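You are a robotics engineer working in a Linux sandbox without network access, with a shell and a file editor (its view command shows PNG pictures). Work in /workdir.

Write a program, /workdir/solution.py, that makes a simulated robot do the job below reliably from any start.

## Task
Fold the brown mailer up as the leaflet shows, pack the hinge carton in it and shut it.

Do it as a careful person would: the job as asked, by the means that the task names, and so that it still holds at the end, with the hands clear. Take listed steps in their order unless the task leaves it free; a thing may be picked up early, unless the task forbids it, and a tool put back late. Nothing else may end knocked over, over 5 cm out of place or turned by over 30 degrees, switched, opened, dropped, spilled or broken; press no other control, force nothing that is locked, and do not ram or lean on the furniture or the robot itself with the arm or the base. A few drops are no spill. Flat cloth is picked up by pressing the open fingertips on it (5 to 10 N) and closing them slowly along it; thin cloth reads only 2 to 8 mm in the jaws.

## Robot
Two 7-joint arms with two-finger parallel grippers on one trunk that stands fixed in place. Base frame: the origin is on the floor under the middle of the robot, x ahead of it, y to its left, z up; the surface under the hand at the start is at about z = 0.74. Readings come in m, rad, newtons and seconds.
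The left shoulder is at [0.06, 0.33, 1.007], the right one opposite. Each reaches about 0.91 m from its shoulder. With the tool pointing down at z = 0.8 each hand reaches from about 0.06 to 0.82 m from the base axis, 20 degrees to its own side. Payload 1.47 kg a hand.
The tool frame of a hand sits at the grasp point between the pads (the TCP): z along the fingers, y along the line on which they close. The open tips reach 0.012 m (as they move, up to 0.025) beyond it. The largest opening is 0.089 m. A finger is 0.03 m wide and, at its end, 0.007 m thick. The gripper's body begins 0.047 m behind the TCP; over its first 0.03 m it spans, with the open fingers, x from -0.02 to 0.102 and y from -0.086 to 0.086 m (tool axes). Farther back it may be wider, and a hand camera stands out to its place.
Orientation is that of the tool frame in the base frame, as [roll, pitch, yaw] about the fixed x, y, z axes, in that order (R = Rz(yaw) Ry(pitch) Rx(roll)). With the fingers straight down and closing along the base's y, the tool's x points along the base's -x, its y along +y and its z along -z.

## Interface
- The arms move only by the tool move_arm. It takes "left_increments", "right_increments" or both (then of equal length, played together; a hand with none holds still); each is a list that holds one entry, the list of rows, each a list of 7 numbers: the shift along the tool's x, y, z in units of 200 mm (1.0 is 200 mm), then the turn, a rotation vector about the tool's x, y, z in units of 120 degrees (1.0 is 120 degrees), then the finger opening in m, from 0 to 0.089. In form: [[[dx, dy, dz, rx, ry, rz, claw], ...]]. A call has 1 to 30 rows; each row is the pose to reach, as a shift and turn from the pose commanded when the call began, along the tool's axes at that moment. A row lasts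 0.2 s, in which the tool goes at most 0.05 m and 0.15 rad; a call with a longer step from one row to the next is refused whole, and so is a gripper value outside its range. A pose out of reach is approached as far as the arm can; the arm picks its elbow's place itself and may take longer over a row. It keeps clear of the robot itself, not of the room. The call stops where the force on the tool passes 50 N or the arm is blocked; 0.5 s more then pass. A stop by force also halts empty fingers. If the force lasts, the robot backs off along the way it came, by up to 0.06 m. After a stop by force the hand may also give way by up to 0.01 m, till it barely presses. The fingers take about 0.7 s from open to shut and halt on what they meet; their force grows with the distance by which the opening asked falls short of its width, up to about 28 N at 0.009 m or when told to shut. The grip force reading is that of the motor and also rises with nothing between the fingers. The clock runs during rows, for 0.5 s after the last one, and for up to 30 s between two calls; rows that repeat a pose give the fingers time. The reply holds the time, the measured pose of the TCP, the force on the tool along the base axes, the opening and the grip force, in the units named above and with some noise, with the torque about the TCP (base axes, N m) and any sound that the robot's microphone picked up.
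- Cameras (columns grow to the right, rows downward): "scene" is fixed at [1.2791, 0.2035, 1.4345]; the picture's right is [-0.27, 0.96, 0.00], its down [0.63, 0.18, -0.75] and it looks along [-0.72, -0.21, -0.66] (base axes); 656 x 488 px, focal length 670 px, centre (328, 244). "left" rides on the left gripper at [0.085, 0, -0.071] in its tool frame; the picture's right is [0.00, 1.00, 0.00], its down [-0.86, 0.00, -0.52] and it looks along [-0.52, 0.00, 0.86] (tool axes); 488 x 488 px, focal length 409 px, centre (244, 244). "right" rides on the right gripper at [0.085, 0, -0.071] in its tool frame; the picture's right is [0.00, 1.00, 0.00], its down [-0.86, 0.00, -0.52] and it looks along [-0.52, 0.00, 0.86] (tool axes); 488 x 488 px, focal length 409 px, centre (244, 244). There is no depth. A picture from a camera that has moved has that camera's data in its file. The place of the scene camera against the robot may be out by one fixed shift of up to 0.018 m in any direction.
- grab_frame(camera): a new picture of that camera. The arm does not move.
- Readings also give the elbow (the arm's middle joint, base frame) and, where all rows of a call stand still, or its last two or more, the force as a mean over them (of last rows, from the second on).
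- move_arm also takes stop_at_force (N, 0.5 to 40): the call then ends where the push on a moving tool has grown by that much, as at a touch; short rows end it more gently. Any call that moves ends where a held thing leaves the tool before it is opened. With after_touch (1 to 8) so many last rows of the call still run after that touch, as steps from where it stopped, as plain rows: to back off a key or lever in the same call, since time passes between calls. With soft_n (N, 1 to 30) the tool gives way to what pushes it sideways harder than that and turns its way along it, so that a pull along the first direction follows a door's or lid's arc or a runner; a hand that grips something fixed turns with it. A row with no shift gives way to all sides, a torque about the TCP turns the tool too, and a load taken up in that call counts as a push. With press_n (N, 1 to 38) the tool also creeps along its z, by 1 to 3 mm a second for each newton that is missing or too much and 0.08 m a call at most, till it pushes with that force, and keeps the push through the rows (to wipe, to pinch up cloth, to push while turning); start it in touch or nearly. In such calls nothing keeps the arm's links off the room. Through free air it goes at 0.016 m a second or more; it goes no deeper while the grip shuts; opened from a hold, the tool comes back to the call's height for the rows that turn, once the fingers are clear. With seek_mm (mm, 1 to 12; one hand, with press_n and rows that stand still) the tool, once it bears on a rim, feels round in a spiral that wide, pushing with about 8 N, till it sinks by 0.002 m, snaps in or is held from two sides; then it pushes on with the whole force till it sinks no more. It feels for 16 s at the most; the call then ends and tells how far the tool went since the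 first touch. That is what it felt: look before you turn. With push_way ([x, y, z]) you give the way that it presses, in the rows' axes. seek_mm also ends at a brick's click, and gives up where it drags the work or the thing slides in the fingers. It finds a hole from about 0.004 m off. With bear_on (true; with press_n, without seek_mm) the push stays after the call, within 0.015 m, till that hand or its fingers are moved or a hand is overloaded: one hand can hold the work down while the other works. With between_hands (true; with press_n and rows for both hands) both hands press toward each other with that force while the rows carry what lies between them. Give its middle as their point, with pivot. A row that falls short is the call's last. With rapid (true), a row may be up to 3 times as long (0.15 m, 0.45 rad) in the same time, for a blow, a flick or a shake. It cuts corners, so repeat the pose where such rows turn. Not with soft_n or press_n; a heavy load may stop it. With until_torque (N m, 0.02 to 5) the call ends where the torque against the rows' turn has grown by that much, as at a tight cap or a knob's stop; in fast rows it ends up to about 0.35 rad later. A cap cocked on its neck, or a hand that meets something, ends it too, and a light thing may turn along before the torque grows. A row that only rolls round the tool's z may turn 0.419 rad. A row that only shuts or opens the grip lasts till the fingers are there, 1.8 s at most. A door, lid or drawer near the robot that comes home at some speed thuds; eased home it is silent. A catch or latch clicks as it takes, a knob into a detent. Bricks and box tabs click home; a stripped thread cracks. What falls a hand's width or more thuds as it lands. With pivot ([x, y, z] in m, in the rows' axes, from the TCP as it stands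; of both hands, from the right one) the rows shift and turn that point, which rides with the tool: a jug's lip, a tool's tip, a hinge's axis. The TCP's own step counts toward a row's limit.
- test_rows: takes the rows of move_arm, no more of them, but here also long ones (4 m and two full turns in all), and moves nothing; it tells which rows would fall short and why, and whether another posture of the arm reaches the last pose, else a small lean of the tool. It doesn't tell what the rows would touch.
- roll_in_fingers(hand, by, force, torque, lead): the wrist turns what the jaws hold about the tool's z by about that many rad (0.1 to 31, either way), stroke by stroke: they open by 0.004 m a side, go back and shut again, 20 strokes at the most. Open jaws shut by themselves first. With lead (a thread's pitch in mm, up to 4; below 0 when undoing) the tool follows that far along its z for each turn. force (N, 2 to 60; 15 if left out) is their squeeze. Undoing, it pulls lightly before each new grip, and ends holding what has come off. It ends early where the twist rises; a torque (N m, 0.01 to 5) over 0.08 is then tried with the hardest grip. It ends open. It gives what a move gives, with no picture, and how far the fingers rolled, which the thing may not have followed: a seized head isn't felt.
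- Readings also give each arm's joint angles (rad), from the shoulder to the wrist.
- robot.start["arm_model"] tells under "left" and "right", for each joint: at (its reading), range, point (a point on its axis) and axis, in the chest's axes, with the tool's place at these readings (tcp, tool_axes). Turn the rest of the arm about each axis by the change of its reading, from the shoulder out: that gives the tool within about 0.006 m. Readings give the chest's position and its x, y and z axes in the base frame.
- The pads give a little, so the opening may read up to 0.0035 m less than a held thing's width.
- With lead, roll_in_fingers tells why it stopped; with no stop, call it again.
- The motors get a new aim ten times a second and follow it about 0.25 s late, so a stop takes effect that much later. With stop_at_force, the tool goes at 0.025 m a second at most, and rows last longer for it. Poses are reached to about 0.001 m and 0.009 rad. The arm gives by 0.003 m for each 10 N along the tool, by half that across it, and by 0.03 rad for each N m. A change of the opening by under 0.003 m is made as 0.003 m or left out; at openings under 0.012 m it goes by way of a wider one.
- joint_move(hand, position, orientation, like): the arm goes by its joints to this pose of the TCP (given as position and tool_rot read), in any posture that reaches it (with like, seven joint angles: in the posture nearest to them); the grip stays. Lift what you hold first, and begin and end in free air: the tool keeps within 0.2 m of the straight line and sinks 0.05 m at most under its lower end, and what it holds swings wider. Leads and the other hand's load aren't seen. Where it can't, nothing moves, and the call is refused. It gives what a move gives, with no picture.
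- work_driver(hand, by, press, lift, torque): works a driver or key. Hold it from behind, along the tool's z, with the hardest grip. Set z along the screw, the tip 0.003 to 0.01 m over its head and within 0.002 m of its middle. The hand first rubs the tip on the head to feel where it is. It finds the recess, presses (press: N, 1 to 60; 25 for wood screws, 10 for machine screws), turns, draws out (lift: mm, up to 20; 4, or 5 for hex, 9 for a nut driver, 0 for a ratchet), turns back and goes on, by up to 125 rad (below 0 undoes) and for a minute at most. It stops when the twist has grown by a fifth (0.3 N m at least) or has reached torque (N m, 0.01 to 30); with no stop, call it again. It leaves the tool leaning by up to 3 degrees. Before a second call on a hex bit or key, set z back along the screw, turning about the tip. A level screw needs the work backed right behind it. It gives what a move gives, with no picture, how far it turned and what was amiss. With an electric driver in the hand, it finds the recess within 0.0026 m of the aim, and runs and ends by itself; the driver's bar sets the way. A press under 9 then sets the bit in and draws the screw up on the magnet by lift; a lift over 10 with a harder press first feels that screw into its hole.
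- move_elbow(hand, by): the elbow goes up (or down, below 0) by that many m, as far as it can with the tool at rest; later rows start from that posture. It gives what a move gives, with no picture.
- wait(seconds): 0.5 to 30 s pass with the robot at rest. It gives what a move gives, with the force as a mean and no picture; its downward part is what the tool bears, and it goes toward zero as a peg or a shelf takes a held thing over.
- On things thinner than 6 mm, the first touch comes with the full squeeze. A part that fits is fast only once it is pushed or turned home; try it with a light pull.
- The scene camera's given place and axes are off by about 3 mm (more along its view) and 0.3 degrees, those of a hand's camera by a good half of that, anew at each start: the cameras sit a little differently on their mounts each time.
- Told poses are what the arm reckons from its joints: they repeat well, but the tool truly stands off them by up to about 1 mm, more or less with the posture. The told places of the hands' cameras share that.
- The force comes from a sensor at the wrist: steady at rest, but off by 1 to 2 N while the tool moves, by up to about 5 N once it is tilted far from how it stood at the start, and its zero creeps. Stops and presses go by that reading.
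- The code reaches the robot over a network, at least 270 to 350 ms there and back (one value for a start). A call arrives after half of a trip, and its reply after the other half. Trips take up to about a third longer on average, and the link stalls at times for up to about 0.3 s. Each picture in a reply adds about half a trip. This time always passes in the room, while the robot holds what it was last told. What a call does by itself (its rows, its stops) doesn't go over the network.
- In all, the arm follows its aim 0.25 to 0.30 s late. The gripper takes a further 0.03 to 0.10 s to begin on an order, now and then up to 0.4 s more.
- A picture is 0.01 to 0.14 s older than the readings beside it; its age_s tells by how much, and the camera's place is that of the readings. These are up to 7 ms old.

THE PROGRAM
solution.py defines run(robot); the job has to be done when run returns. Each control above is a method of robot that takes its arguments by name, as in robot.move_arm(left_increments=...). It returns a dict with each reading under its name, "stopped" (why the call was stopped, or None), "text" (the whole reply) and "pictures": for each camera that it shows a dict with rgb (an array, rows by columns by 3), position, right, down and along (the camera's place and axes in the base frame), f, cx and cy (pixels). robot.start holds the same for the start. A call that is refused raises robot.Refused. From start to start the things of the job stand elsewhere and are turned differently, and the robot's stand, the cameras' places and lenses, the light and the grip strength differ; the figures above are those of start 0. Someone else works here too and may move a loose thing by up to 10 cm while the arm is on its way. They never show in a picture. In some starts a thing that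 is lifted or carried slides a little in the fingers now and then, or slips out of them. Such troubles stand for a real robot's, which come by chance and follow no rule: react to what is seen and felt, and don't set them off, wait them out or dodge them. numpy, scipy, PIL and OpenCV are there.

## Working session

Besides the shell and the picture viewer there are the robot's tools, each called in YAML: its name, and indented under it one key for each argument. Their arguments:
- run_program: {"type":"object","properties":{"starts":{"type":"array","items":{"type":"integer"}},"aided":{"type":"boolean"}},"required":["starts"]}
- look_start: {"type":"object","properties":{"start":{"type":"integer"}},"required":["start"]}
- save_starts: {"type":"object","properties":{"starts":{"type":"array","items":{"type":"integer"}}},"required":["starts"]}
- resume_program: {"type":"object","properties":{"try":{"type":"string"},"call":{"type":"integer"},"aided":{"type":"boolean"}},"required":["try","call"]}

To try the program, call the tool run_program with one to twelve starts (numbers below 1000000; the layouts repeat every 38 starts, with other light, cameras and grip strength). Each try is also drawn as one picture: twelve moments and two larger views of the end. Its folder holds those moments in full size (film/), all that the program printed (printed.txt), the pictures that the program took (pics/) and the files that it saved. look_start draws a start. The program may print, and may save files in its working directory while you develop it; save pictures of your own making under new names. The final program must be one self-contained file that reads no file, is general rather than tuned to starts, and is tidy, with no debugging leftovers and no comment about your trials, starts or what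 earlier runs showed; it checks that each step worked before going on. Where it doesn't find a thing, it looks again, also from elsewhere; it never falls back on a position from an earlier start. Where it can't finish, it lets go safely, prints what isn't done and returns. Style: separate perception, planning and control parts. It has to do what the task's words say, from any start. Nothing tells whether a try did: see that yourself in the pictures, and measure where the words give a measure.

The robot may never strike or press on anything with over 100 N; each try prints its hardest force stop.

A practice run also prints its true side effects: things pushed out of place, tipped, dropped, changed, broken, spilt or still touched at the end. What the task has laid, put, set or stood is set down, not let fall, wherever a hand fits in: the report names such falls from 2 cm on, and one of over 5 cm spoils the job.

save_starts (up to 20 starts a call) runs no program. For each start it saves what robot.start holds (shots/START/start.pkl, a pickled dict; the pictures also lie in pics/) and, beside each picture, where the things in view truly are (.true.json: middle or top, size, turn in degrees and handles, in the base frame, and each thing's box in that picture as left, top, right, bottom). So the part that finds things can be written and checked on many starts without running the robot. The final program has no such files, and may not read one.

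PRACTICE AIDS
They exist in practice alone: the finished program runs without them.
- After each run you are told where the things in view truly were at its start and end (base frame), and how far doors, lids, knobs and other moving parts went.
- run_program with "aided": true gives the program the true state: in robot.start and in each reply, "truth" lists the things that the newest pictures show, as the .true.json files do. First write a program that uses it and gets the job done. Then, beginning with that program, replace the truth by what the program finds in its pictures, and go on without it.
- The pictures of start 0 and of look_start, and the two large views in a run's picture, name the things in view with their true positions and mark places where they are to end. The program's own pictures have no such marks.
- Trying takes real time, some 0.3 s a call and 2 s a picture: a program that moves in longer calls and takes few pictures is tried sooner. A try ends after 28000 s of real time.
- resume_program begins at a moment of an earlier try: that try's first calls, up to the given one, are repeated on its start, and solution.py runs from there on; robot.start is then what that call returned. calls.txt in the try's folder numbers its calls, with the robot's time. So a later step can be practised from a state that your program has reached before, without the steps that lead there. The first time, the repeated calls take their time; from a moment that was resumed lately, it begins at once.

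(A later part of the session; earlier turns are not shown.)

run_program:
  starts: [71,72,81,82,83,84,85,86,87,88,89,90]
  aided: true

```text
start 71: the program ran to its end; ended at 1014 s after 516 calls; force stops 0; side effects: none; picture: runs/056_start71/film.png
truly, at the start (base frame, m): brown mailer middle [0.516, -0.019, 0.741], turned 126.0 degrees; hinge carton middle [0.716, -0.169, 0.753], turned 175.0 degrees; brown mailer inside top [0.513, -0.022, 0.743], turned 126.0 degrees; mailer leaflet middle [0.55, -0.354, 0.873], turned 180.0 degrees; brown mailer right inner wall middle [0.416, 0.119, 0.741], turned to 0.0 degrees (shut 90.0, open 0.0); brown mailer right wall top middle [0.432, 0.096, 0.741], turned to -0.0 degrees (shut 90.0, open 0.0); brown mailer right outer wall middle [0.449, 0.073, 0.741], turned to -0.0 degrees (shut 90.0, open 0.0); brown mailer right front ear middle [0.515, 0.112, 0.741], turned to -0.0 degrees (shut 90.0, open 0.0); brown mailer right back ear middle [0.392, 0.023, 0.741], turned to 0.0 degrees (shut 90.0, open 0.0); brown mailer front wall middle [0.578, 0.026, 0.741], turned to 0.0 degrees (shut 90.0, open 0.0); brown mailer left lid wing middle [0.448, -0.187, 0.741], turned to 0.0 degrees (shut 90.0, open 0.0); brown mailer right lid wing middle [0.336, -0.032, 0.741], turned to 0.0 degrees (shut 90.0, open 0.0); brown mailer back wall middle [0.454, -0.065, 0.741], turned to -0.0 degrees (shut 90.0, open 0.0); brown mailer left back ear middle [0.518, -0.151, 0.741], turned to 0.0 degrees (shut 90.0, open 0.0); brown mailer tuck flap middle [0.335, -0.151, 0.741], turned to -0.0 degrees (shut 90.0, open 0.0); brown mailer lid middle [0.393, -0.109, 0.741], turned to -0.0 degrees (shut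 90.0, open 0.0)
truly, at the end (base frame, m): mailer leaflet middle [0.55, -0.354, 0.873], turned 180.0 degrees; brown mailer right wall top middle [0.475, 0.124, 0.793], turned to 90.3 degrees (shut 90.0, open 0.0); brown mailer right outer wall middle [0.475, 0.127, 0.767], turned to 89.4 degrees (shut 90.0, open 0.0); brown mailer right lid wing middle [0.475, 0.114, 0.774], turned to 93.3 degrees (shut 90.0, open 0.0)
truly, parts that move: brown mailer right inner wall turns from 90 (shut) to 0 (open) degrees: 0 at the start, -0.2 to 104.9 on the way, 88.9 at the end; brown mailer right wall top turns from 90 (shut) to 0 (open) degrees: -0 at the start, -0.3 to 99.5 on the way, 90.3 at the end; brown mailer right outer wall turns from 90 (shut) to 0 (open) degrees: -0 at the start, -0.1 to 90.5 on the way, 89.4 at the end; brown mailer right front ear turns from 90 (shut) to 0 (open) degrees: -0 at the start, -0.7 to 170.4 on the way, 89.4 at the end; brown mailer right back ear turns from 90 (shut) to 0 (open) degrees: 0 at the start, -1.4 to 169 on the way, 89.4 at the end; brown mailer front wall turns from 90 (shut) to 0 (open) degrees: 0 at the start, 0 to 132.7 on the way, 89 at the end; brown mailer left lid wing turns from 90 (shut) to 0 (open) degrees: 0 at the start, 0 to 172 on the way, 94.5 at the end; brown mailer right lid wing turns from 90 (shut) to 0 (open) degrees: 0 at the start, -8.8 to 172 on the way, 93.3 at the end
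DONE (474.8 37.4 -88.5) front=90 back=88 lid=93 tuck=89 fe+=88 be+=89 w+=96 o+=90 t+=91 i+=88 fe-=88 be-=88 w-=94 o-=89 t-=91 i-=88 ["Trouble with the back wall's crease: the mailer is not to be seen", "Trouble with the back wall's crease: the mailer is not to be seen", "Trouble with the back wall's crease: the mailer is not to be seen"]

start 72: the program ran to its end; ended at 792 s after 385 calls; force stops 0; side effects: none; picture: runs/056_start72/film.png
truly, at the start (base frame, m): brown mailer middle [0.614, 0.223, 0.741], turned -176.0 degrees; hinge carton middle [0.85, 0.03, 0.753], turned 144.0 degrees; brown mailer inside top [0.614, 0.219, 0.743], turned -176.0 degrees; mailer leaflet middle [0.65, -0.154, 0.873], turned 180.0 degrees; brown mailer right front ear middle [0.502, 0.291, 0.741], turned to -0.0 degrees (shut 90.0, open 0.0); brown mailer right lid wing middle [0.53, 0.064, 0.741], turned to 0.0 degrees (shut 90.0, open 0.0); brown mailer right inner wall middle [0.443, 0.211, 0.741], turned to 0.0 degrees (shut 90.0, open 0.0); brown mailer right wall top middle [0.471, 0.213, 0.741], turned to -0.0 degrees (shut 90.0, open 0.0); brown mailer right outer wall middle [0.5, 0.215, 0.741], turned to -0.0 degrees (shut 90.0, open 0.0); brown mailer tuck flap middle [0.63, 0.0, 0.741], turned to -0.0 degrees (shut 90.0, open 0.0); brown mailer front wall middle [0.608, 0.3, 0.741], turned to 0.0 degrees (shut 90.0, open 0.0); brown mailer right back ear middle [0.512, 0.14, 0.741], turned to 0.0 degrees (shut 90.0, open 0.0); brown mailer lid middle [0.625, 0.071, 0.741], turned to -0.0 degrees (shut 90.0, open 0.0); brown mailer back wall middle [0.619, 0.146, 0.741], turned to -0.0 degrees (shut 90.0, open 0.0); brown mailer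 left front ear middle [0.715, 0.306, 0.741], turned to -0.0 degrees (shut 90.0, open 0.0); brown mailer left lid wing middle [0.72, 0.077, 0.741], turned to 0.0 degrees (shut 90.0, open 0.0)
truly, at the end (base frame, m): brown mailer right wall top middle [0.48, 0.328, 0.793], turned to 85.8 degrees (shut 90.0, open 0.0); brown mailer right lid wing middle [0.48, 0.318, 0.772], turned to 94.1 degrees (shut 90.0, open 0.0); brown mailer right outer wall middle [0.48, 0.331, 0.767], turned to 89.5 degrees (shut 90.0, open 0.0); brown mailer right inner wall middle [0.48, 0.324, 0.768], turned to 93.4 degrees (shut 90.0, open 0.0); brown mailer lid middle [0.482, 0.243, 0.79], turned to 91.2 degrees (shut 90.0, open 0.0); brown mailer back wall middle [0.431, 0.241, 0.767], turned to 91.4 degrees (shut 90.0, open 0.0); brown mailer tuck flap middle [0.531, 0.244, 0.766], turned to 88.2 degrees (shut 90.0, open 0.0); brown mailer front wall middle [0.534, 0.244, 0.767], turned to 89.1 degrees (shut 90.0, open 0.0); brown mailer left wall top middle [0.484, 0.158, 0.793], turned to 88.8 degrees (shut 90.0, open 0.0); brown mailer left inner wall middle [0.484, 0.161, 0.768], turned to 90.4 degrees (shut 90.0, open 0.0); brown mailer left outer wall middle [0.485, 0.154, 0.767], turned to 89.4 degrees (shut 90.0, open 0.0); small white tile middle [0.475, -0.61, 0.746], turned 0.0 degrees; mailer leaflet middle [0.65, -0.154, 0.873], turned 180.0 degrees
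truly, parts that move: brown mailer right front ear turns from 90 (shut) to 0 (open) degrees: -0 at the start, -0.5 to 170.1 on the way, 89.4 at the end; brown mailer right lid wing turns from 90 (shut) to 0 (open) degrees: 0 at the start, -7.8 to 172 on the way, 94.1 at the end; brown mailer right inner wall turns from 90 (shut) to 0 (open) degrees: 0 at the start, 0 to 104.2 on the way, 93.4 at the end; brown mailer right wall top turns from 90 (shut) to 0 (open) degrees: -0 at the start, -0 to 99 on the way, 85.8 at the end; brown mailer right outer wall turns from 90 (shut) to 0 (open) degrees: -0 at the start, -0 to 90.5 on the way, 89.5 at the end; brown mailer tuck flap turns from 90 (shut) to 0 (open) degrees: -0 at the start, -2.7 to 119.6 on the way, 88.2 at the end; brown mailer front wall turns from 90 (shut) to 0 (open) degrees: 0 at the start, 0 to 133.2 on the way, 89.1 at the end; brown mailer right back ear turns from 90 (shut) to 0 (open) degrees: 0 at the start, -1.4 to 169 on the way, 89.4 at the end
DONE (480.3 244.2 -88.2) front=90 back=88 lid=93 tuck=89 fe+=88 be+=90 w+=92 o+=90 t+=91 i+=88 fe-=88 be-=88 w-=94 o-=89 t-=91 i-=88 []

start 81: the program ran to its end; ended at 766 s after 385 calls; force stops 0; side effects: none; picture: runs/056_start81/film.png
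truly, at the start (base frame, m): brown mailer middle [0.514, 0.163, 0.741], turned 152.0 degrees; hinge carton middle [0.802, -0.012, 0.753], turned -128.0 degrees; brown mailer inside top [0.512, 0.159, 0.743], turned 152.0 degrees; mailer leaflet middle [0.565, -0.197, 0.873], turned 179.0 degrees; brown mailer tuck flap middle [0.408, -0.035, 0.741], turned to -0.0 degrees (shut 90.0, open 0.0); brown mailer left lid wing middle [0.526, -0.017, 0.741], turned to 0.0 degrees (shut 90.0, open 0.0); brown mailer lid middle [0.442, 0.028, 0.741], turned to -0.0 degrees (shut 90.0, open 0.0); brown mailer left back ear middle [0.573, 0.046, 0.741], turned to 0.0 degrees (shut 90.0, open 0.0); brown mailer right lid wing middle [0.357, 0.072, 0.741], turned to 0.0 degrees (shut 90.0, open 0.0); brown mailer back wall middle [0.477, 0.095, 0.741], turned to -0.0 degrees (shut 90.0, open 0.0); brown mailer right inner wall middle [0.363, 0.243, 0.741], turned to 0.0 degrees (shut 90.0, open 0.0); brown mailer right wall top middle [0.387, 0.23, 0.741], turned to -0.0 degrees (shut 90.0, open 0.0); brown mailer right outer wall middle [0.413, 0.216, 0.741], turned to -0.0 degrees (shut 90.0, open 0.0); brown mailer right front ear middle [0.454, 0.28, 0.741], turned to -0.0 degrees (shut 90.0, open 0.0); brown mailer right back ear middle [0.383, 0.146, 0.741], turned to 0.0 degrees (shut 90.0, open 0.0); brown mailer front wall middle [0.55, 0.231, 0.741], turned to 0.0 degrees (shut 90.0, open 0.0)
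truly, at the end (base frame, m): brown mailer right wall top middle [0.511, 0.267, 0.793], turned to 88.7 degrees (shut 90.0, open 0.0); brown mailer right lid wing middle [0.509, 0.257, 0.773], turned to 94.1 degrees (shut 90.0, open 0.0); brown mailer right outer wall middle [0.512, 0.27, 0.767], turned to 89.4 degrees (shut 90.0, open 0.0); mailer leaflet middle [0.565, -0.197, 0.873], turned 179.0 degrees; brown mailer lid middle [0.489, 0.184, 0.791], turned to 90.4 degrees (shut 90.0, open 0.0); brown mailer back wall middle [0.44, 0.197, 0.767], turned to 91.5 degrees (shut 90.0, open 0.0); brown mailer tuck flap middle [0.537, 0.172, 0.767], turned to 89.2 degrees (shut 90.0, open 0.0); brown mailer front wall middle [0.54, 0.171, 0.767], turned to 88.9 degrees (shut 90.0, open 0.0); brown mailer left wall top middle [0.468, 0.102, 0.793], turned to 87.8 degrees (shut 90.0, open 0.0); brown mailer left inner wall middle [0.469, 0.105, 0.768], turned to 91.4 degrees (shut 90.0, open 0.0); mosaic sample middle [0.66, -0.551, 0.817], turned 0.0 degrees; square brown tile middle [0.46, -0.635, 0.746], turned 0.0 degrees; brown mailer left outer wall middle [0.468, 0.098, 0.767], turned to 89.4 degrees (shut 90.0, open 0.0)
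truly, parts that move: brown mailer tuck flap turns from 90 (shut) to 0 (open) degrees: -0 at the start, -0 to 122.5 on the way, 89.2 at the end; brown mailer left lid wing turns from 90 (shut) to 0 (open) degrees: 0 at the start, 0 to 172 on the way, 94 at the end; brown mailer lid turns from 90 (shut) to 0 (open) degrees: -0 at the start, -1.5 to 90.4 on the way, 90.4 at the end; brown mailer left back ear turns from 90 (shut) to 0 (open) degrees: 0 at the start, -1.3 to 166.6 on the way, 89.4 at the end; brown mailer right lid wing turns from 90 (shut) to 0 (open) degrees: 0 at the start, -8.5 to 172 on the way, 94.1 at the end; brown mailer back wall turns from 90 (shut) to 0 (open) degrees: -0 at the start, -0 to 130.3 on the way, 91.5 at the end; brown mailer right inner wall turns from 90 (shut) to 0 (open) degrees: 0 at the start, 0 to 109.4 on the way, 90.5 at the end; brown mailer right wall top turns from 90 (shut) to 0 (open) degrees: -0 at the start, -0 to 98.9 on the way, 88.7 at the end
DONE (489.9 182.6 -104.6) front=91 back=90 lid=93 tuck=89 fe+=88 be+=89 w+=96 o+=90 t+=91 i+=88 fe-=88 be-=88 w-=93 o-=91 t-=91 i-=88 []

start 82: the program ran to its end; ended at 817 s after 392 calls; force stops 0; side effects: none; picture: runs/056_start82/film.png
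truly, at the start (base frame, m): brown mailer middle [0.549, 0.07, 0.741], turned -152.0 degrees; hinge carton middle [0.811, -0.112, 0.753], turned -34.0 degrees; brown mailer inside top [0.551, 0.067, 0.743], turned -152.0 degrees; brown mailer front wall middle [0.513, 0.138, 0.741], turned to 0.0 degrees (shut 90.0, open 0.0); mailer leaflet middle [0.561, -0.297, 0.873], turned -179.0 degrees; brown mailer left front ear middle [0.608, 0.188, 0.741], turned to -0.0 degrees (shut 90.0, open 0.0); brown mailer right front ear middle [0.419, 0.086, 0.741], turned to -0.0 degrees (shut 90.0, open 0.0); brown mailer right lid wing middle [0.538, -0.11, 0.741], turned to 0.0 degrees (shut 90.0, open 0.0); brown mailer left outer wall middle [0.649, 0.124, 0.741], turned to -0.0 degrees (shut 90.0, open 0.0); brown mailer right back ear middle [0.49, -0.047, 0.741], turned to 0.0 degrees (shut 90.0, open 0.0); brown mailer left wall top middle [0.675, 0.138, 0.741], turned to -0.0 degrees (shut 90.0, open 0.0); brown mailer right outer wall middle [0.449, 0.016, 0.741], turned to -0.0 degrees (shut 90.0, open 0.0); brown mailer right inner wall middle [0.398, -0.01, 0.741], turned to 0.0 degrees (shut 90.0, open 0.0); brown mailer left inner wall middle [0.699, 0.151, 0.741], turned to -0.0 degrees (shut 90.0, open 0.0); brown mailer right wall top middle [0.423, 0.003, 0.741], turned to -0.0 degrees (shut 90.0, open 0.0); brown mailer back wall middle [0.586, 0.002, 0.741], turned to -0.0 degrees (shut 90.0, open 0.0)
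truly, at the end (base frame, m): brown mailer middle [0.49, 0.084, 0.741], turned 75.0 degrees; mailer leaflet middle [0.561, -0.297, 0.873], turned -179.0 degrees; brown mailer right wall top middle [0.512, 0.166, 0.792], turned to 90.6 degrees (shut 90.0, open 0.0); brown mailer right outer wall middle [0.513, 0.169, 0.767], turned to 89.4 degrees (shut 90.0, open 0.0); brown mailer right lid wing middle [0.509, 0.157, 0.772], turned to 93.4 degrees (shut 90.0, open 0.0); brown mailer lid middle [0.49, 0.084, 0.791], turned to 90.8 degrees (shut 90.0, open 0.0); brown mailer back wall middle [0.441, 0.097, 0.767], turned to 91.5 degrees (shut 90.0, open 0.0)
truly, parts that move: brown mailer front wall turns from 90 (shut) to 0 (open) degrees: 0 at the start, 0 to 133.1 on the way, 89 at the end; brown mailer left front ear turns from 90 (shut) to 0 (open) degrees: -0 at the start, -0.4 to 171.8 on the way, 89.4 at the end; brown mailer right front ear turns from 90 (shut) to 0 (open) degrees: -0 at the start, -0.4 to 169.7 on the way, 89.4 at the end; brown mailer right lid wing turns from 90 (shut) to 0 (open) degrees: 0 at the start, -9.6 to 172 on the way, 93.4 at the end; brown mailer left outer wall turns from 90 (shut) to 0 (open) degrees: -0 at the start, -0.1 to 90.5 on the way, 89.4 at the end; brown mailer right back ear turns from 90 (shut) to 0 (open) degrees: 0 at the start, -1.4 to 170.1 on the way, 89.4 at the end; brown mailer left wall top turns from 90 (shut) to 0 (open) degrees: -0 at the start, -1.1 to 99.6 on the way, 88.2 at the end; brown mailer right outer wall turns from 90 (shut) to 0 (open) degrees: -0 at the start, -0.6 to 90.5 on the way, 89.4 at the end
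DONE (490.0 83.1 -104.9) front=90 back=90 lid=93 tuck=89 fe+=88 be+=88 w+=96 o+=91 t+=91 i+=88 fe-=88 be-=88 w-=93 o-=90 t-=91 i-=88 []

start 83: the program ran to its end; ended at 738 s after 352 calls; force stops 0; side effects: none; picture: runs/056_start83/film.png
truly, at the start (base frame, m): brown mailer middle [0.588, 0.042, 0.741], turned 162.0 degrees; hinge carton middle [0.813, -0.007, 0.753], turned -99.0 degrees; brown mailer inside top [0.587, 0.038, 0.743], turned 162.0 degrees; mailer leaflet middle [0.55, -0.304, 0.873], turned 180.0 degrees; brown mailer tuck flap middle [0.52, -0.172, 0.741], turned to -0.0 degrees (shut 90.0, open 0.0); brown mailer left lid wing middle [0.633, -0.134, 0.741], turned to 0.0 degrees (shut 90.0, open 0.0); brown mailer lid middle [0.542, -0.104, 0.741], turned to -0.0 degrees (shut 90.0, open 0.0); brown mailer right lid wing middle [0.451, -0.076, 0.741], turned to 0.0 degrees (shut 90.0, open 0.0); brown mailer back wall middle [0.565, -0.032, 0.741], turned to 0.0 degrees (shut 90.0, open 0.0); brown mailer left back ear middle [0.667, -0.063, 0.741], turned to 0.0 degrees (shut 90.0, open 0.0); brown mailer right back ear middle [0.463, 0.002, 0.741], turned to 0.0 degrees (shut 90.0, open 0.0); brown mailer left outer wall middle [0.697, 0.007, 0.741], turned to -0.0 degrees (shut 90.0, open 0.0); brown mailer right inner wall middle [0.425, 0.093, 0.742], turned to -0.0 degrees (shut 90.0, open 0.0); brown mailer right front ear middle [0.509, 0.146, 0.741], turned to 0.0 degrees (shut 90.0, open 0.0); brown mailer right wall top middle [0.452, 0.085, 0.742], turned to -0.0 degrees (shut 90.0, open 0.0); brown mailer left wall top middle [0.724, -0.002, 0.741], turned to -0.0 degrees (shut 90.0, open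 0.0)
truly, at the end (base frame, m): mailer leaflet middle [0.55, -0.305, 0.873], turned 180.0 degrees; brown mailer right wall top middle [0.491, 0.171, 0.792], turned to 90.8 degrees (shut 90.0, open 0.0); brown mailer right outer wall middle [0.491, 0.175, 0.767], turned to 89.4 degrees (shut 90.0, open 0.0); brown mailer right lid wing middle [0.491, 0.162, 0.772], turned to 94.4 degrees (shut 90.0, open 0.0); brown mailer lid middle [0.491, 0.086, 0.79], turned to 91.2 degrees (shut 90.0, open 0.0)
truly, parts that move: brown mailer tuck flap turns from 90 (shut) to 0 (open) degrees: -0 at the start, -0 to 123.3 on the way, 88.2 at the end; brown mailer left lid wing turns from 90 (shut) to 0 (open) degrees: 0 at the start, 0 to 172 on the way, 94.2 at the end; brown mailer lid turns from 90 (shut) to 0 (open) degrees: -0 at the start, -1.9 to 91.3 on the way, 91.2 at the end; brown mailer right lid wing turns from 90 (shut) to 0 (open) degrees: 0 at the start, -8.4 to 172 on the way, 94.4 at the end; brown mailer back wall turns from 90 (shut) to 0 (open) degrees: 0 at the start, 0 to 121 on the way, 91.4 at the end; brown mailer left back ear turns from 90 (shut) to 0 (open) degrees: 0 at the start, -1.4 to 166.5 on the way, 89.4 at the end; brown mailer right back ear turns from 90 (shut) to 0 (open) degrees: 0 at the start, -1 to 169.6 on the way, 89.4 at the end; brown mailer left outer wall turns from 90 (shut) to 0 (open) degrees: -0 at the start, -0.1 to 90.5 on the way, 89.4 at the end
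DONE (490.4 85.3 -89.9) front=90 back=87 lid=93 tuck=89 fe+=88 be+=89 w+=96 o+=90 t+=91 i+=88 fe-=88 be-=88 w-=94 o-=89 t-=91 i-=88 []

start 84: the program ran to its end; ended at 776 s after 386 calls; force stops 0; side effects: none; picture: runs/056_start84/film.png
truly, at the start (base frame, m): brown mailer middle [0.583, 0.188, 0.741], turned -175.0 degrees; hinge carton middle [0.824, -0.01, 0.753], turned 104.0 degrees; brown mailer inside top [0.583, 0.184, 0.743], turned -175.0 degrees; mailer leaflet middle [0.6, -0.204, 0.873], turned 180.0 degrees; brown mailer right lid wing middle [0.5, 0.027, 0.741], turned to 0.0 degrees (shut 90.0, open 0.0); brown mailer tuck flap middle [0.601, -0.036, 0.741], turned to -0.0 degrees (shut 90.0, open 0.0); brown mailer lid middle [0.595, 0.036, 0.741], turned to -0.0 degrees (shut 90.0, open 0.0); brown mailer right front ear middle [0.47, 0.254, 0.741], turned to -0.0 degrees (shut 90.0, open 0.0); brown mailer right back ear middle [0.482, 0.104, 0.741], turned to 0.0 degrees (shut 90.0, open 0.0); brown mailer right wall top middle [0.441, 0.176, 0.741], turned to -0.0 degrees (shut 90.0, open 0.0); brown mailer right inner wall middle [0.413, 0.174, 0.741], turned to 0.0 degrees (shut 90.0, open 0.0); brown mailer back wall middle [0.589, 0.111, 0.741], turned to -0.0 degrees (shut 90.0, open 0.0); brown mailer right outer wall middle [0.469, 0.178, 0.741], turned to -0.0 degrees (shut 90.0, open 0.0); brown mailer left lid wing middle [0.69, 0.042, 0.741], turned to 0.0 degrees (shut 90.0, open 0.0); brown mailer front wall middle [0.577, 0.264, 0.741], turned to 0.0 degrees (shut 90.0, open 0.0); brown mailer left back ear middle [0.696, 0.121, 0.741], turned to 0.0 degrees (shut 90.0, open 0.0)
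truly, at the end (base frame, m): brown mailer right wall top middle [0.51, 0.266, 0.793], turned to 90.3 degrees (shut 90.0, open 0.0); brown mailer right lid wing middle [0.507, 0.257, 0.772], turned to 93.3 degrees (shut 90.0, open 0.0); brown mailer right outer wall middle [0.51, 0.269, 0.767], turned to 89.4 degrees (shut 90.0, open 0.0); brown mailer lid middle [0.487, 0.184, 0.79], turned to 91.2 degrees (shut 90.0, open 0.0); brown mailer back wall middle [0.438, 0.197, 0.767], turned to 91.4 degrees (shut 90.0, open 0.0); mailer leaflet middle [0.6, -0.204, 0.873], turned 180.0 degrees; brown mailer tuck flap middle [0.535, 0.171, 0.766], turned to 88.3 degrees (shut 90.0, open 0.0); brown mailer front wall middle [0.538, 0.17, 0.767], turned to 89.0 degrees (shut 90.0, open 0.0); brown mailer left wall top middle [0.465, 0.101, 0.793], turned to 88.1 degrees (shut 90.0, open 0.0); brown mailer left inner wall middle [0.466, 0.105, 0.768], turned to 91.1 degrees (shut 90.0, open 0.0); brown mailer left outer wall middle [0.465, 0.098, 0.767], turned to 89.4 degrees (shut 90.0, open 0.0)
truly, parts that move: brown mailer right lid wing turns from 90 (shut) to 0 (open) degrees: 0 at the start, -9 to 172 on the way, 93.3 at the end; brown mailer tuck flap turns from 90 (shut) to 0 (open) degrees: -0 at the start, -0 to 118.3 on the way, 88.3 at the end; brown mailer lid turns from 90 (shut) to 0 (open) degrees: -0 at the start, -2.5 to 91.2 on the way, 91.2 at the end; brown mailer right front ear turns from 90 (shut) to 0 (open) degrees: -0 at the start, -0.5 to 172 on the way, 89.4 at the end; brown mailer right back ear turns from 90 (shut) to 0 (open) degrees: 0 at the start, -1.4 to 168.4 on the way, 89.4 at the end; brown mailer right wall top turns from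 90 (shut) to 0 (open) degrees: -0 at the start, -0 to 99 on the way, 90.3 at the end; brown mailer right inner wall turns from 90 (shut) to 0 (open) degrees: 0 at the start, 0 to 104.8 on the way, 88.9 at the end; brown mailer back wall turns from 90 (shut) to 0 (open) degrees: -0 at the start, -0 to 122.5 on the way, 91.4 at the end
DONE (487.6 183.3 -105.1) front=90 back=90 lid=93 tuck=89 fe+=88 be+=89 w+=94 o+=91 t+=91 i+=88 fe-=88 be-=88 w-=93 o-=90 t-=91 i-=88 []

start 85: the program ran to its end; ended at 755 s after 366 calls; force stops 0; side effects: none; picture: runs/056_start85/film.png
truly, at the start (base frame, m): brown mailer middle [0.571, 0.079, 0.741], turned -148.0 degrees; hinge carton middle [0.822, -0.091, 0.753], turned -113.0 degrees; brown mailer inside top [0.573, 0.076, 0.743], turned -148.0 degrees; brown mailer front wall middle [0.531, 0.144, 0.741], turned to 0.0 degrees (shut 90.0, open 0.0); mailer leaflet middle [0.57, -0.298, 0.873], turned -179.0 degrees; brown mailer left front ear middle [0.622, 0.2, 0.741], turned to -0.0 degrees (shut 90.0, open 0.0); brown mailer right front ear middle [0.44, 0.087, 0.741], turned to -0.0 degrees (shut 90.0, open 0.0); brown mailer left outer wall middle [0.668, 0.139, 0.741], turned to -0.0 degrees (shut 90.0, open 0.0); brown mailer right outer wall middle [0.474, 0.019, 0.741], turned to -0.0 degrees (shut 90.0, open 0.0); brown mailer right lid wing middle [0.571, -0.102, 0.741], turned to 0.0 degrees (shut 90.0, open 0.0); brown mailer right back ear middle [0.52, -0.042, 0.741], turned to 0.0 degrees (shut 90.0, open 0.0); brown mailer left wall top middle [0.693, 0.154, 0.741], turned to -0.0 degrees (shut 90.0, open 0.0); brown mailer right inner wall middle [0.426, -0.011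, 0.741], turned to 0.0 degrees (shut 90.0, open 0.0); brown mailer right wall top middle [0.45, 0.004, 0.741], turned to -0.0 degrees (shut 90.0, open 0.0); brown mailer left inner wall middle [0.716, 0.169, 0.741], turned to 0.0 degrees (shut 90.0, open 0.0); brown mailer back wall middle [0.612, 0.013, 0.741], turned to -0.0 degrees (shut 90.0, open 0.0)
truly, at the end (base frame, m): mailer leaflet middle [0.57, -0.298, 0.873], turned -179.0 degrees; brown mailer right wall top middle [0.484, 0.181, 0.793], turned to 88.5 degrees (shut 90.0, open 0.0); brown mailer right outer wall middle [0.484, 0.184, 0.767], turned to 89.4 degrees (shut 90.0, open 0.0); brown mailer right lid wing middle [0.484, 0.171, 0.773], turned to 94.2 degrees (shut 90.0, open 0.0); brown mailer lid middle [0.486, 0.096, 0.791], turned to 90.3 degrees (shut 90.0, open 0.0); brown mailer back wall middle [0.435, 0.094, 0.767], turned to 91.4 degrees (shut 90.0, open 0.0)
truly, parts that move: brown mailer front wall turns from 90 (shut) to 0 (open) degrees: 0 at the start, 0 to 132.5 on the way, 89 at the end; brown mailer left front ear turns from 90 (shut) to 0 (open) degrees: -0 at the start, -1.1 to 171.8 on the way, 89.4 at the end; brown mailer right front ear turns from 90 (shut) to 0 (open) degrees: -0 at the start, -1 to 169.6 on the way, 89.4 at the end; brown mailer left outer wall turns from 90 (shut) to 0 (open) degrees: -0 at the start, -0.1 to 90.5 on the way, 89.4 at the end; brown mailer right outer wall turns from 90 (shut) to 0 (open) degrees: -0 at the start, -0.1 to 90.5 on the way, 89.4 at the end; brown mailer right lid wing turns from 90 (shut) to 0 (open) degrees: 0 at the start, -7.8 to 172 on the way, 94.2 at the end; brown mailer right back ear turns from 90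 (shut) to 0 (open) degrees: 0 at the start, -1.3 to 167.7 on the way, 89.4 at the end; brown mailer left wall top turns from 90 (shut) to 0 (open) degrees: -0 at the start, -0.8 to 99.5 on the way, 88 at the end
DONE (485.8 96.3 -88.1) front=90 back=88 lid=93 tuck=89 fe+=88 be+=89 w+=96 o+=90 t+=91 i+=88 fe-=88 be-=88 w-=94 o-=89 t-=91 i-=88 []

start 86: the program ran to its end; ended at 802 s after 396 calls; force stops 0; side effects: none; picture: runs/056_start86/film.png
truly, at the start (base frame, m): brown mailer middle [0.59, 0.07, 0.742], turned 146.0 degrees; hinge carton middle [0.792, -0.078, 0.753], turned -49.0 degrees; brown mailer inside top [0.588, 0.067, 0.743], turned 146.0 degrees; mailer leaflet middle [0.55, -0.304, 0.873], turned 180.0 degrees; brown mailer tuck flap middle [0.463, -0.115, 0.741], turned to -0.0 degrees (shut 90.0, open 0.0); brown mailer lid middle [0.504, -0.056, 0.741], turned to -0.0 degrees (shut 90.0, open 0.0); brown mailer right lid wing middle [0.425, -0.003, 0.741], turned to 0.0 degrees (shut 90.0, open 0.0); brown mailer left lid wing middle [0.582, -0.11, 0.742], turned to 0.0 degrees (shut 90.0, open 0.0); brown mailer right inner wall middle [0.449, 0.167, 0.742], turned to 0.0 degrees (shut 90.0, open 0.0); brown mailer right wall top middle [0.472, 0.151, 0.742], turned to 0.0 degrees (shut 90.0, open 0.0); brown mailer back wall middle [0.546, 0.006, 0.741], turned to -0.0 degrees (shut 90.0, open 0.0); brown mailer right outer wall middle [0.496, 0.135, 0.742], turned to 0.0 degrees (shut 90.0, open 0.0); brown mailer right back ear middle [0.459, 0.068, 0.742], turned to 0.0 degrees (shut 90.0, open 0.0); brown mailer right front ear middle [0.544, 0.193, 0.741], turned to 0.0 degrees (shut 90.0, open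 0.0); brown mailer left back ear middle [0.635, -0.053, 0.742], turned to 0.0 degrees (shut 90.0, open 0.0); brown mailer front wall middle [0.633, 0.133, 0.742], turned to -0.0 degrees (shut 90.0, open 0.0)
truly, at the end (base frame, m): mailer leaflet middle [0.55, -0.304, 0.873], turned 180.0 degrees; brown mailer right wall top middle [0.512, 0.165, 0.793], turned to 88.5 degrees (shut 90.0, open 0.0); brown mailer right outer wall middle [0.513, 0.168, 0.767], turned to 89.4 degrees (shut 90.0, open 0.0); brown mailer right lid wing middle [0.51, 0.156, 0.772], turned to 92.7 degrees (shut 90.0, open 0.0); brown mailer lid middle [0.489, 0.083, 0.79], turned to 90.8 degrees (shut 90.0, open 0.0); brown mailer back wall middle [0.44, 0.096, 0.767], turned to 91.5 degrees (shut 90.0, open 0.0)
truly, parts that move: brown mailer tuck flap turns from 90 (shut) to 0 (open) degrees: -0 at the start, -0 to 124.9 on the way, 88.7 at the end; brown mailer lid turns from 90 (shut) to 0 (open) degrees: -0 at the start, -2.3 to 90.8 on the way, 90.8 at the end; brown mailer right lid wing turns from 90 (shut) to 0 (open) degrees: 0 at the start, -8.2 to 172 on the way, 92.7 at the end; brown mailer left lid wing turns from 90 (shut) to 0 (open) degrees: 0 at the start, 0 to 172 on the way, 96 at the end; brown mailer right inner wall turns from 90 (shut) to 0 (open) degrees: 0 at the start, 0 to 109.7 on the way, 90.7 at the end; brown mailer right wall top turns from 90 (shut) to 0 (open) degrees: 0 at the start, -0.1 to 98.6 on the way, 88.5 at the end; brown mailer back wall turns from 90 (shut) to 0 (open) degrees: -0 at the start, -0 to 122.3 on the way, 91.5 at the end; brown mailer right outer wall turns from 90 (shut) to 0 (open) degrees: 0 at the start, 0 to 90.4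 on the way, 89.4 at the end
DONE (489.6 82.3 -105.5) front=90 back=90 lid=93 tuck=89 fe+=88 be+=89 w+=98 o+=91 t+=91 i+=88 fe-=88 be-=88 w-=92 o-=90 t-=91 i-=88 []

start 87: the program ran to its end; ended at 818 s after 397 calls; force stops 0; side effects: none; picture: runs/056_start87/film.png
truly, at the start (base frame, m): brown mailer middle [0.536, 0.232, 0.741], turned -152.0 degrees; hinge carton middle [0.86, 0.157, 0.753], turned -18.0 degrees; brown mailer inside top [0.538, 0.228, 0.743], turned -152.0 degrees; mailer leaflet middle [0.55, -0.154, 0.873], turned 180.0 degrees; brown mailer right lid wing middle [0.524, 0.052, 0.741], turned to 0.0 degrees (shut 90.0, open 0.0); brown mailer right back ear middle [0.477, 0.114, 0.741], turned to 0.0 degrees (shut 90.0, open 0.0); brown mailer front wall middle [0.5, 0.299, 0.741], turned to 0.0 degrees (shut 90.0, open 0.0); brown mailer left front ear middle [0.594, 0.349, 0.741], turned to -0.0 degrees (shut 90.0, open 0.0); brown mailer right inner wall middle [0.385, 0.151, 0.741], turned to 0.0 degrees (shut 90.0, open 0.0); brown mailer lid middle [0.608, 0.097, 0.741], turned to -0.0 degrees (shut 90.0, open 0.0); brown mailer tuck flap middle [0.642, 0.034, 0.741], turned to -0.0 degrees (shut 90.0, open 0.0); brown mailer right wall top middle [0.41, 0.164, 0.741], turned to -0.0 degrees (shut 90.0, open 0.0); brown mailer right outer wall middle [0.435, 0.178, 0.741], turned to -0.0 degrees (shut 90.0, open 0.0); brown mailer back wall middle [0.572, 0.164, 0.741], turned to -0.0 degrees (shut 90.0, open 0.0); brown mailer right front ear middle [0.406, 0.248, 0.741], turned to -0.0 degrees (shut 90.0, open 0.0); brown mailer left outer wall middle [0.636, 0.286, 0.741], turned to -0.0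 degrees (shut 90.0, open 0.0)
truly, at the end (base frame, m): brown mailer right wall top middle [0.504, 0.319, 0.793], turned to 89.6 degrees (shut 90.0, open 0.0); brown mailer right lid wing middle [0.502, 0.31, 0.772], turned to 92.5 degrees (shut 90.0, open 0.0); brown mailer lid middle [0.484, 0.236, 0.79], turned to 91.3 degrees (shut 90.0, open 0.0); brown mailer right outer wall middle [0.505, 0.322, 0.767], turned to 89.4 degrees (shut 90.0, open 0.0); brown mailer back wall middle [0.435, 0.248, 0.767], turned to 91.3 degrees (shut 90.0, open 0.0); brown mailer left wall top middle [0.464, 0.153, 0.793], turned to 88.7 degrees (shut 90.0, open 0.0); brown mailer tuck flap middle [0.532, 0.225, 0.766], turned to 88.2 degrees (shut 90.0, open 0.0); mailer leaflet middle [0.55, -0.154, 0.873], turned 180.0 degrees; brown mailer front wall middle [0.534, 0.224, 0.767], turned to 89.1 degrees (shut 90.0, open 0.0); brown mailer left inner wall middle [0.465, 0.157, 0.768], turned to 90.5 degrees (shut 90.0, open 0.0); brown mailer left outer wall middle [0.463, 0.15, 0.767], turned to 89.4 degrees (shut 90.0, open 0.0); square brown tile middle [0.46, -0.585, 0.746], turned 0.0 degrees; small white tile middle [0.375, -0.61, 0.746], turned 0.0 degrees
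truly, parts that move: brown mailer right lid wing turns from 90 (shut) to 0 (open) degrees: 0 at the start, -8.3 to 172 on the way, 92.5 at the end; brown mailer right back ear turns from 90 (shut) to 0 (open) degrees: 0 at the start, -1.4 to 167.6 on the way, 89.4 at the end; brown mailer front wall turns from 90 (shut) to 0 (open) degrees: 0 at the start, 0 to 133.5 on the way, 89.1 at the end; brown mailer left front ear turns from 90 (shut) to 0 (open) degrees: -0 at the start, -0.4 to 171.8 on the way, 89.4 at the end; brown mailer right inner wall turns from 90 (shut) to 0 (open) degrees: 0 at the start, 0 to 102.2 on the way, 89.6 at the end; brown mailer lid turns from 90 (shut) to 0 (open) degrees: -0 at the start, -1.4 to 91.3 on the way, 91.3 at the end; brown mailer tuck flap turns from 90 (shut) to 0 (open) degrees: -0 at the start, -0 to 119.5 on the way, 88.2 at the end; brown mailer right wall top turns from 90 (shut) to 0 (open) degrees: -0 at the start, -0 to 99 on the way, 89.6 at the end
DONE (482.8 236.0 -103.5) front=90 back=90 lid=93 tuck=89 fe+=88 be+=89 w+=93 o+=90 t+=91 i+=88 fe-=88 be-=88 w-=93 o-=90 t-=91 i-=88 []

start 88: the program ran to its end; ended at 732 s after 372 calls; force stops 0; side effects: none; picture: runs/056_start88/film.png
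truly, at the start (base frame, m): brown mailer middle [0.622, 0.167, 0.741], turned 173.0 degrees; hinge carton middle [0.807, -0.029, 0.753], turned 91.0 degrees; brown mailer inside top [0.621, 0.163, 0.743], turned 173.0 degrees; mailer leaflet middle [0.55, -0.204, 0.873], turned 180.0 degrees; brown mailer right inner wall middle [0.452, 0.188, 0.741], turned to 0.0 degrees (shut 90.0, open 0.0); brown mailer right wall top middle [0.48, 0.185, 0.741], turned to -0.0 degrees (shut 90.0, open 0.0); brown mailer right outer wall middle [0.509, 0.181, 0.741], turned to -0.0 degrees (shut 90.0, open 0.0); brown mailer right lid wing middle [0.508, 0.027, 0.741], turned to 0.0 degrees (shut 90.0, open 0.0); brown mailer right front ear middle [0.525, 0.256, 0.741], turned to -0.0 degrees (shut 90.0, open 0.0); brown mailer right back ear middle [0.506, 0.106, 0.741], turned to 0.0 degrees (shut 90.0, open 0.0); brown mailer tuck flap middle [0.594, -0.055, 0.741], turned to -0.0 degrees (shut 90.0, open 0.0); brown mailer lid middle [0.603, 0.016, 0.741], turned to -0.0 degrees (shut 90.0, open 0.0); brown mailer front wall middle [0.631, 0.243, 0.741], turned to 0.0 degrees (shut 90.0, open 0.0); brown mailer back wall middle [0.612, 0.091, 0.741], turned to -0.0 degrees (shut 90.0, open 0.0); brown mailer left lid wing middle [0.697, 0.003, 0.741], turned to 0.0 degrees (shut 90.0, open 0.0)
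truly, at the end (base frame, m): brown mailer right wall top middle [0.509, 0.268, 0.793], turned to 89.9 degrees (shut 90.0, open 0.0); brown mailer right lid wing middle [0.507, 0.259, 0.772], turned to 93.6 degrees (shut 90.0, open 0.0); mailer leaflet middle [0.55, -0.204, 0.873], turned 180.0 degrees; brown mailer right outer wall middle [0.51, 0.271, 0.767], turned to 89.4 degrees (shut 90.0, open 0.0); brown mailer lid middle [0.488, 0.186, 0.79], turned to 91.2 degrees (shut 90.0, open 0.0); brown mailer back wall middle [0.439, 0.198, 0.767], turned to 91.5 degrees (shut 90.0, open 0.0); brown mailer front wall middle [0.538, 0.172, 0.767], turned to 89.0 degrees (shut 90.0, open 0.0); brown mailer left wall top middle [0.467, 0.103, 0.793], turned to 88.6 degrees (shut 90.0, open 0.0); brown mailer left inner wall middle [0.468, 0.107, 0.768], turned to 90.5 degrees (shut 90.0, open 0.0); mosaic sample middle [0.66, -0.551, 0.817], turned 0.0 degrees; brown mailer left outer wall middle [0.466, 0.1, 0.767], turned to 89.4 degrees (shut 90.0, open 0.0); square brown tile middle [0.46, -0.635, 0.746], turned 0.0 degrees
truly, parts that move: brown mailer right inner wall turns from 90 (shut) to 0 (open) degrees: 0 at the start, -0.2 to 104 on the way, 89.3 at the end; brown mailer right wall top turns from 90 (shut) to 0 (open) degrees: -0 at the start, -0.4 to 99.4 on the way, 89.9 at the end; brown mailer right outer wall turns from 90 (shut) to 0 (open) degrees: -0 at the start, -0.5 to 90.5 on the way, 89.4 at the end; brown mailer right lid wing turns from 90 (shut) to 0 (open) degrees: 0 at the start, -8.9 to 172 on the way, 93.6 at the end; brown mailer right front ear turns from 90 (shut) to 0 (open) degrees: -0 at the start, -0.7 to 168.7 on the way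, 89.4 at the end; brown mailer right back ear turns from 90 (shut) to 0 (open) degrees: 0 at the start, -1.3 to 171 on the way, 89.4 at the end; brown mailer tuck flap turns from 90 (shut) to 0 (open) degrees: -0 at the start, -0 to 120.3 on the way, 88.3 at the end; brown mailer lid turns from 90 (shut) to 0 (open) degrees: -0 at the start, -1.4 to 91.2 on the way, 91.2 at the end
DONE (488.2 185.4 -104.5) front=90 back=90 lid=93 tuck=89 fe+=88 be+=89 w+=96 o+=90 t+=91 i+=88 fe-=88 be-=88 w-=93 o-=91 t-=91 i-=88 []

start 89: the program ran to its end; ended at 801 s after 393 calls; force stops 0; side effects: none; picture: runs/056_start89/film.png
truly, at the start (base frame, m): brown mailer middle [0.517, 0.046, 0.741], turned 160.0 degrees; hinge carton middle [0.854, -0.036, 0.753], turned -166.0 degrees; brown mailer inside top [0.515, 0.042, 0.743], turned 160.0 degrees; mailer leaflet middle [0.55, -0.304, 0.873], turned 180.0 degrees; brown mailer front wall middle [0.543, 0.118, 0.741], turned to 0.0 degrees (shut 90.0, open 0.0); brown mailer tuck flap middle [0.44, -0.165, 0.741], turned to -0.0 degrees (shut 90.0, open 0.0); brown mailer left front ear middle [0.643, 0.081, 0.741], turned to -0.0 degrees (shut 90.0, open 0.0); brown mailer lid middle [0.465, -0.097, 0.741], turned to -0.0 degrees (shut 90.0, open 0.0); brown mailer right front ear middle [0.441, 0.154, 0.741], turned to -0.0 degrees (shut 90.0, open 0.0); brown mailer right lid wing middle [0.375, -0.066, 0.741], turned to 0.0 degrees (shut 90.0, open 0.0); brown mailer left lid wing middle [0.554, -0.13, 0.741], turned to 0.0 degrees (shut 90.0, open 0.0); brown mailer back wall middle [0.49, -0.027, 0.741], turned to -0.0 degrees (shut 90.0, open 0.0); brown mailer left outer wall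 middle [0.624, 0.007, 0.741], turned to -0.0 degrees (shut 90.0, open 0.0); brown mailer right outer wall middle [0.409, 0.085, 0.741], turned to -0.0 degrees (shut 90.0, open 0.0); brown mailer right back ear middle [0.39, 0.011, 0.741], turned to 0.0 degrees (shut 90.0, open 0.0); brown mailer left back ear middle [0.592, -0.061, 0.741], turned to 0.0 degrees (shut 90.0, open 0.0)
truly, at the end (base frame, m): mailer leaflet middle [0.55, -0.304, 0.873], turned -180.0 degrees; brown mailer right wall top middle [0.507, 0.164, 0.792], turned to 91.3 degrees (shut 90.0, open 0.0); brown mailer right outer wall middle [0.508, 0.167, 0.767], turned to 89.4 degrees (shut 90.0, open 0.0); brown mailer right lid wing middle [0.505, 0.155, 0.773], turned to 94.3 degrees (shut 90.0, open 0.0); brown mailer lid middle [0.485, 0.082, 0.791], turned to 90.2 degrees (shut 90.0, open 0.0); brown mailer back wall middle [0.436, 0.095, 0.767], turned to 91.4 degrees (shut 90.0, open 0.0)
truly, parts that move: brown mailer front wall turns from 90 (shut) to 0 (open) degrees: 0 at the start, 0 to 132.8 on the way, 89.1 at the end; brown mailer tuck flap turns from 90 (shut) to 0 (open) degrees: -0 at the start, -0 to 115.6 on the way, 89.4 at the end; brown mailer left front ear turns from 90 (shut) to 0 (open) degrees: -0 at the start, -0.6 to 169.6 on the way, 89.4 at the end; brown mailer lid turns from 90 (shut) to 0 (open) degrees: -0 at the start, -2 to 90.2 on the way, 90.2 at the end; brown mailer right front ear turns from 90 (shut) to 0 (open) degrees: -0 at the start, -0.6 to 171.9 on the way, 89.4 at the end; brown mailer right lid wing turns from 90 (shut) to 0 (open) degrees: 0 at the start, -6.9 to 172 on the way, 94.3 at the end; brown mailer left lid wing turns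 from 90 (shut) to 0 (open) degrees: 0 at the start, 0 to 172 on the way, 93.1 at the end; brown mailer back wall turns from 90 (shut) to 0 (open) degrees: -0 at the start, -0 to 121.4 on the way, 91.4 at the end
DONE (484.5 82.0 -104.7) front=90 back=90 lid=88 tuck=89 fe+=88 be+=90 w+=95 o+=91 t+=91 i+=88 fe-=88 be-=88 w-=93 o-=90 t-=91 i-=88 []

start 90: the program ran to its end; ended at 751 s after 371 calls; force stops 0; side effects: none; picture: runs/056_start90/film.png
truly, at the start (base frame, m): brown mailer middle [0.636, 0.238, 0.741], turned 164.0 degrees; hinge carton middle [0.797, 0.051, 0.753], turned 160.0 degrees; brown mailer inside top [0.635, 0.234, 0.743], turned 164.0 degrees; mailer leaflet middle [0.55, -0.154, 0.873], turned 180.0 degrees; brown mailer tuck flap middle [0.576, 0.022, 0.741], turned to -0.0 degrees (shut 90.0, open 0.0); brown mailer right inner wall middle [0.472, 0.284, 0.741], turned to 0.0 degrees (shut 90.0, open 0.0); brown mailer right lid wing middle [0.503, 0.116, 0.741], turned to 0.0 degrees (shut 90.0, open 0.0); brown mailer right wall top middle [0.499, 0.276, 0.741], turned to -0.0 degrees (shut 90.0, open 0.0); brown mailer lid middle [0.595, 0.091, 0.741], turned to -0.0 degrees (shut 90.0, open 0.0); brown mailer right front ear middle [0.553, 0.339, 0.741], turned to -0.0 degrees (shut 90.0, open 0.0); brown mailer right outer wall middle [0.526, 0.268, 0.741], turned to -0.0 degrees (shut 90.0, open 0.0); brown mailer right back ear middle [0.513, 0.194, 0.741], turned to 0.0 degrees (shut 90.0, open 0.0); brown mailer left lid wing middle [0.687, 0.064, 0.741], turned to 0.0 degrees (shut 90.0, open 0.0); brown mailer back wall middle [0.615, 0.163, 0.741], turned to -0.0 degrees (shut 90.0,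 open 0.0); brown mailer front wall middle [0.657, 0.312, 0.741], turned to 0.0 degrees (shut 90.0, open 0.0); brown mailer left back ear middle [0.719, 0.136, 0.741], turned to 0.0 degrees (shut 90.0, open 0.0)
truly, at the end (base frame, m): brown mailer right wall top middle [0.505, 0.319, 0.792], turned to 90.9 degrees (shut 90.0, open 0.0); brown mailer lid middle [0.483, 0.237, 0.79], turned to 90.9 degrees (shut 90.0, open 0.0); brown mailer right lid wing middle [0.502, 0.31, 0.772], turned to 92.6 degrees (shut 90.0, open 0.0); brown mailer right outer wall middle [0.505, 0.322, 0.767], turned to 89.4 degrees (shut 90.0, open 0.0); brown mailer back wall middle [0.434, 0.25, 0.767], turned to 91.4 degrees (shut 90.0, open 0.0); brown mailer left wall top middle [0.461, 0.154, 0.793], turned to 89.9 degrees (shut 90.0, open 0.0); brown mailer tuck flap middle [0.53, 0.224, 0.766], turned to 88.6 degrees (shut 90.0, open 0.0); brown mailer front wall middle [0.533, 0.223, 0.767], turned to 89.0 degrees (shut 90.0, open 0.0); mailer leaflet middle [0.55, -0.154, 0.873], turned 180.0 degrees; brown mailer left inner wall middle [0.462, 0.158, 0.768], turned to 89.3 degrees (shut 90.0, open 0.0); brown mailer left outer wall middle [0.46, 0.151, 0.767], turned to 89.4 degrees (shut 90.0, open 0.0); square brown tile middle [0.46, -0.585, 0.746], turned 0.0 degrees; mosaic sample middle [0.66, -0.501, 0.817], turned 0.0 degrees; small white tile middle [0.375, -0.61, 0.746], turned 0.0 degrees
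truly, parts that move: brown mailer tuck flap turns from 90 (shut) to 0 (open) degrees: -0 at the start, -0 to 117.3 on the way, 88.6 at the end; brown mailer right inner wall turns from 90 (shut) to 0 (open) degrees: 0 at the start, 0 to 103.9 on the way, 88.3 at the end; brown mailer right lid wing turns from 90 (shut) to 0 (open) degrees: 0 at the start, -7.9 to 172 on the way, 92.6 at the end; brown mailer right wall top turns from 90 (shut) to 0 (open) degrees: -0 at the start, -0 to 99.4 on the way, 90.9 at the end; brown mailer lid turns from 90 (shut) to 0 (open) degrees: -0 at the start, -1.4 to 90.9 on the way, 90.9 at the end; brown mailer right front ear turns from 90 (shut) to 0 (open) degrees: -0 at the start, -0.8 to 170.9 on the way, 89.4 at the end; brown mailer right outer wall turns from 90 (shut) to 0 (open) degrees: -0 at the start, -0 to 90.5 on the way, 89.4 at the end; brown mailer right back ear turns from 90 (shut) to 0 (open) degrees: 0 at the start, -1.2 to 168.6 on the way, 89.4 at the end
DONE (482.3 236.4 -104.9) front=90 back=90 lid=93 tuck=89 fe+=88 be+=89 w+=96 o+=91 t+=91 i+=88 fe-=88 be-=88 w-=92 o-=90 t-=91 i-=88 []
```

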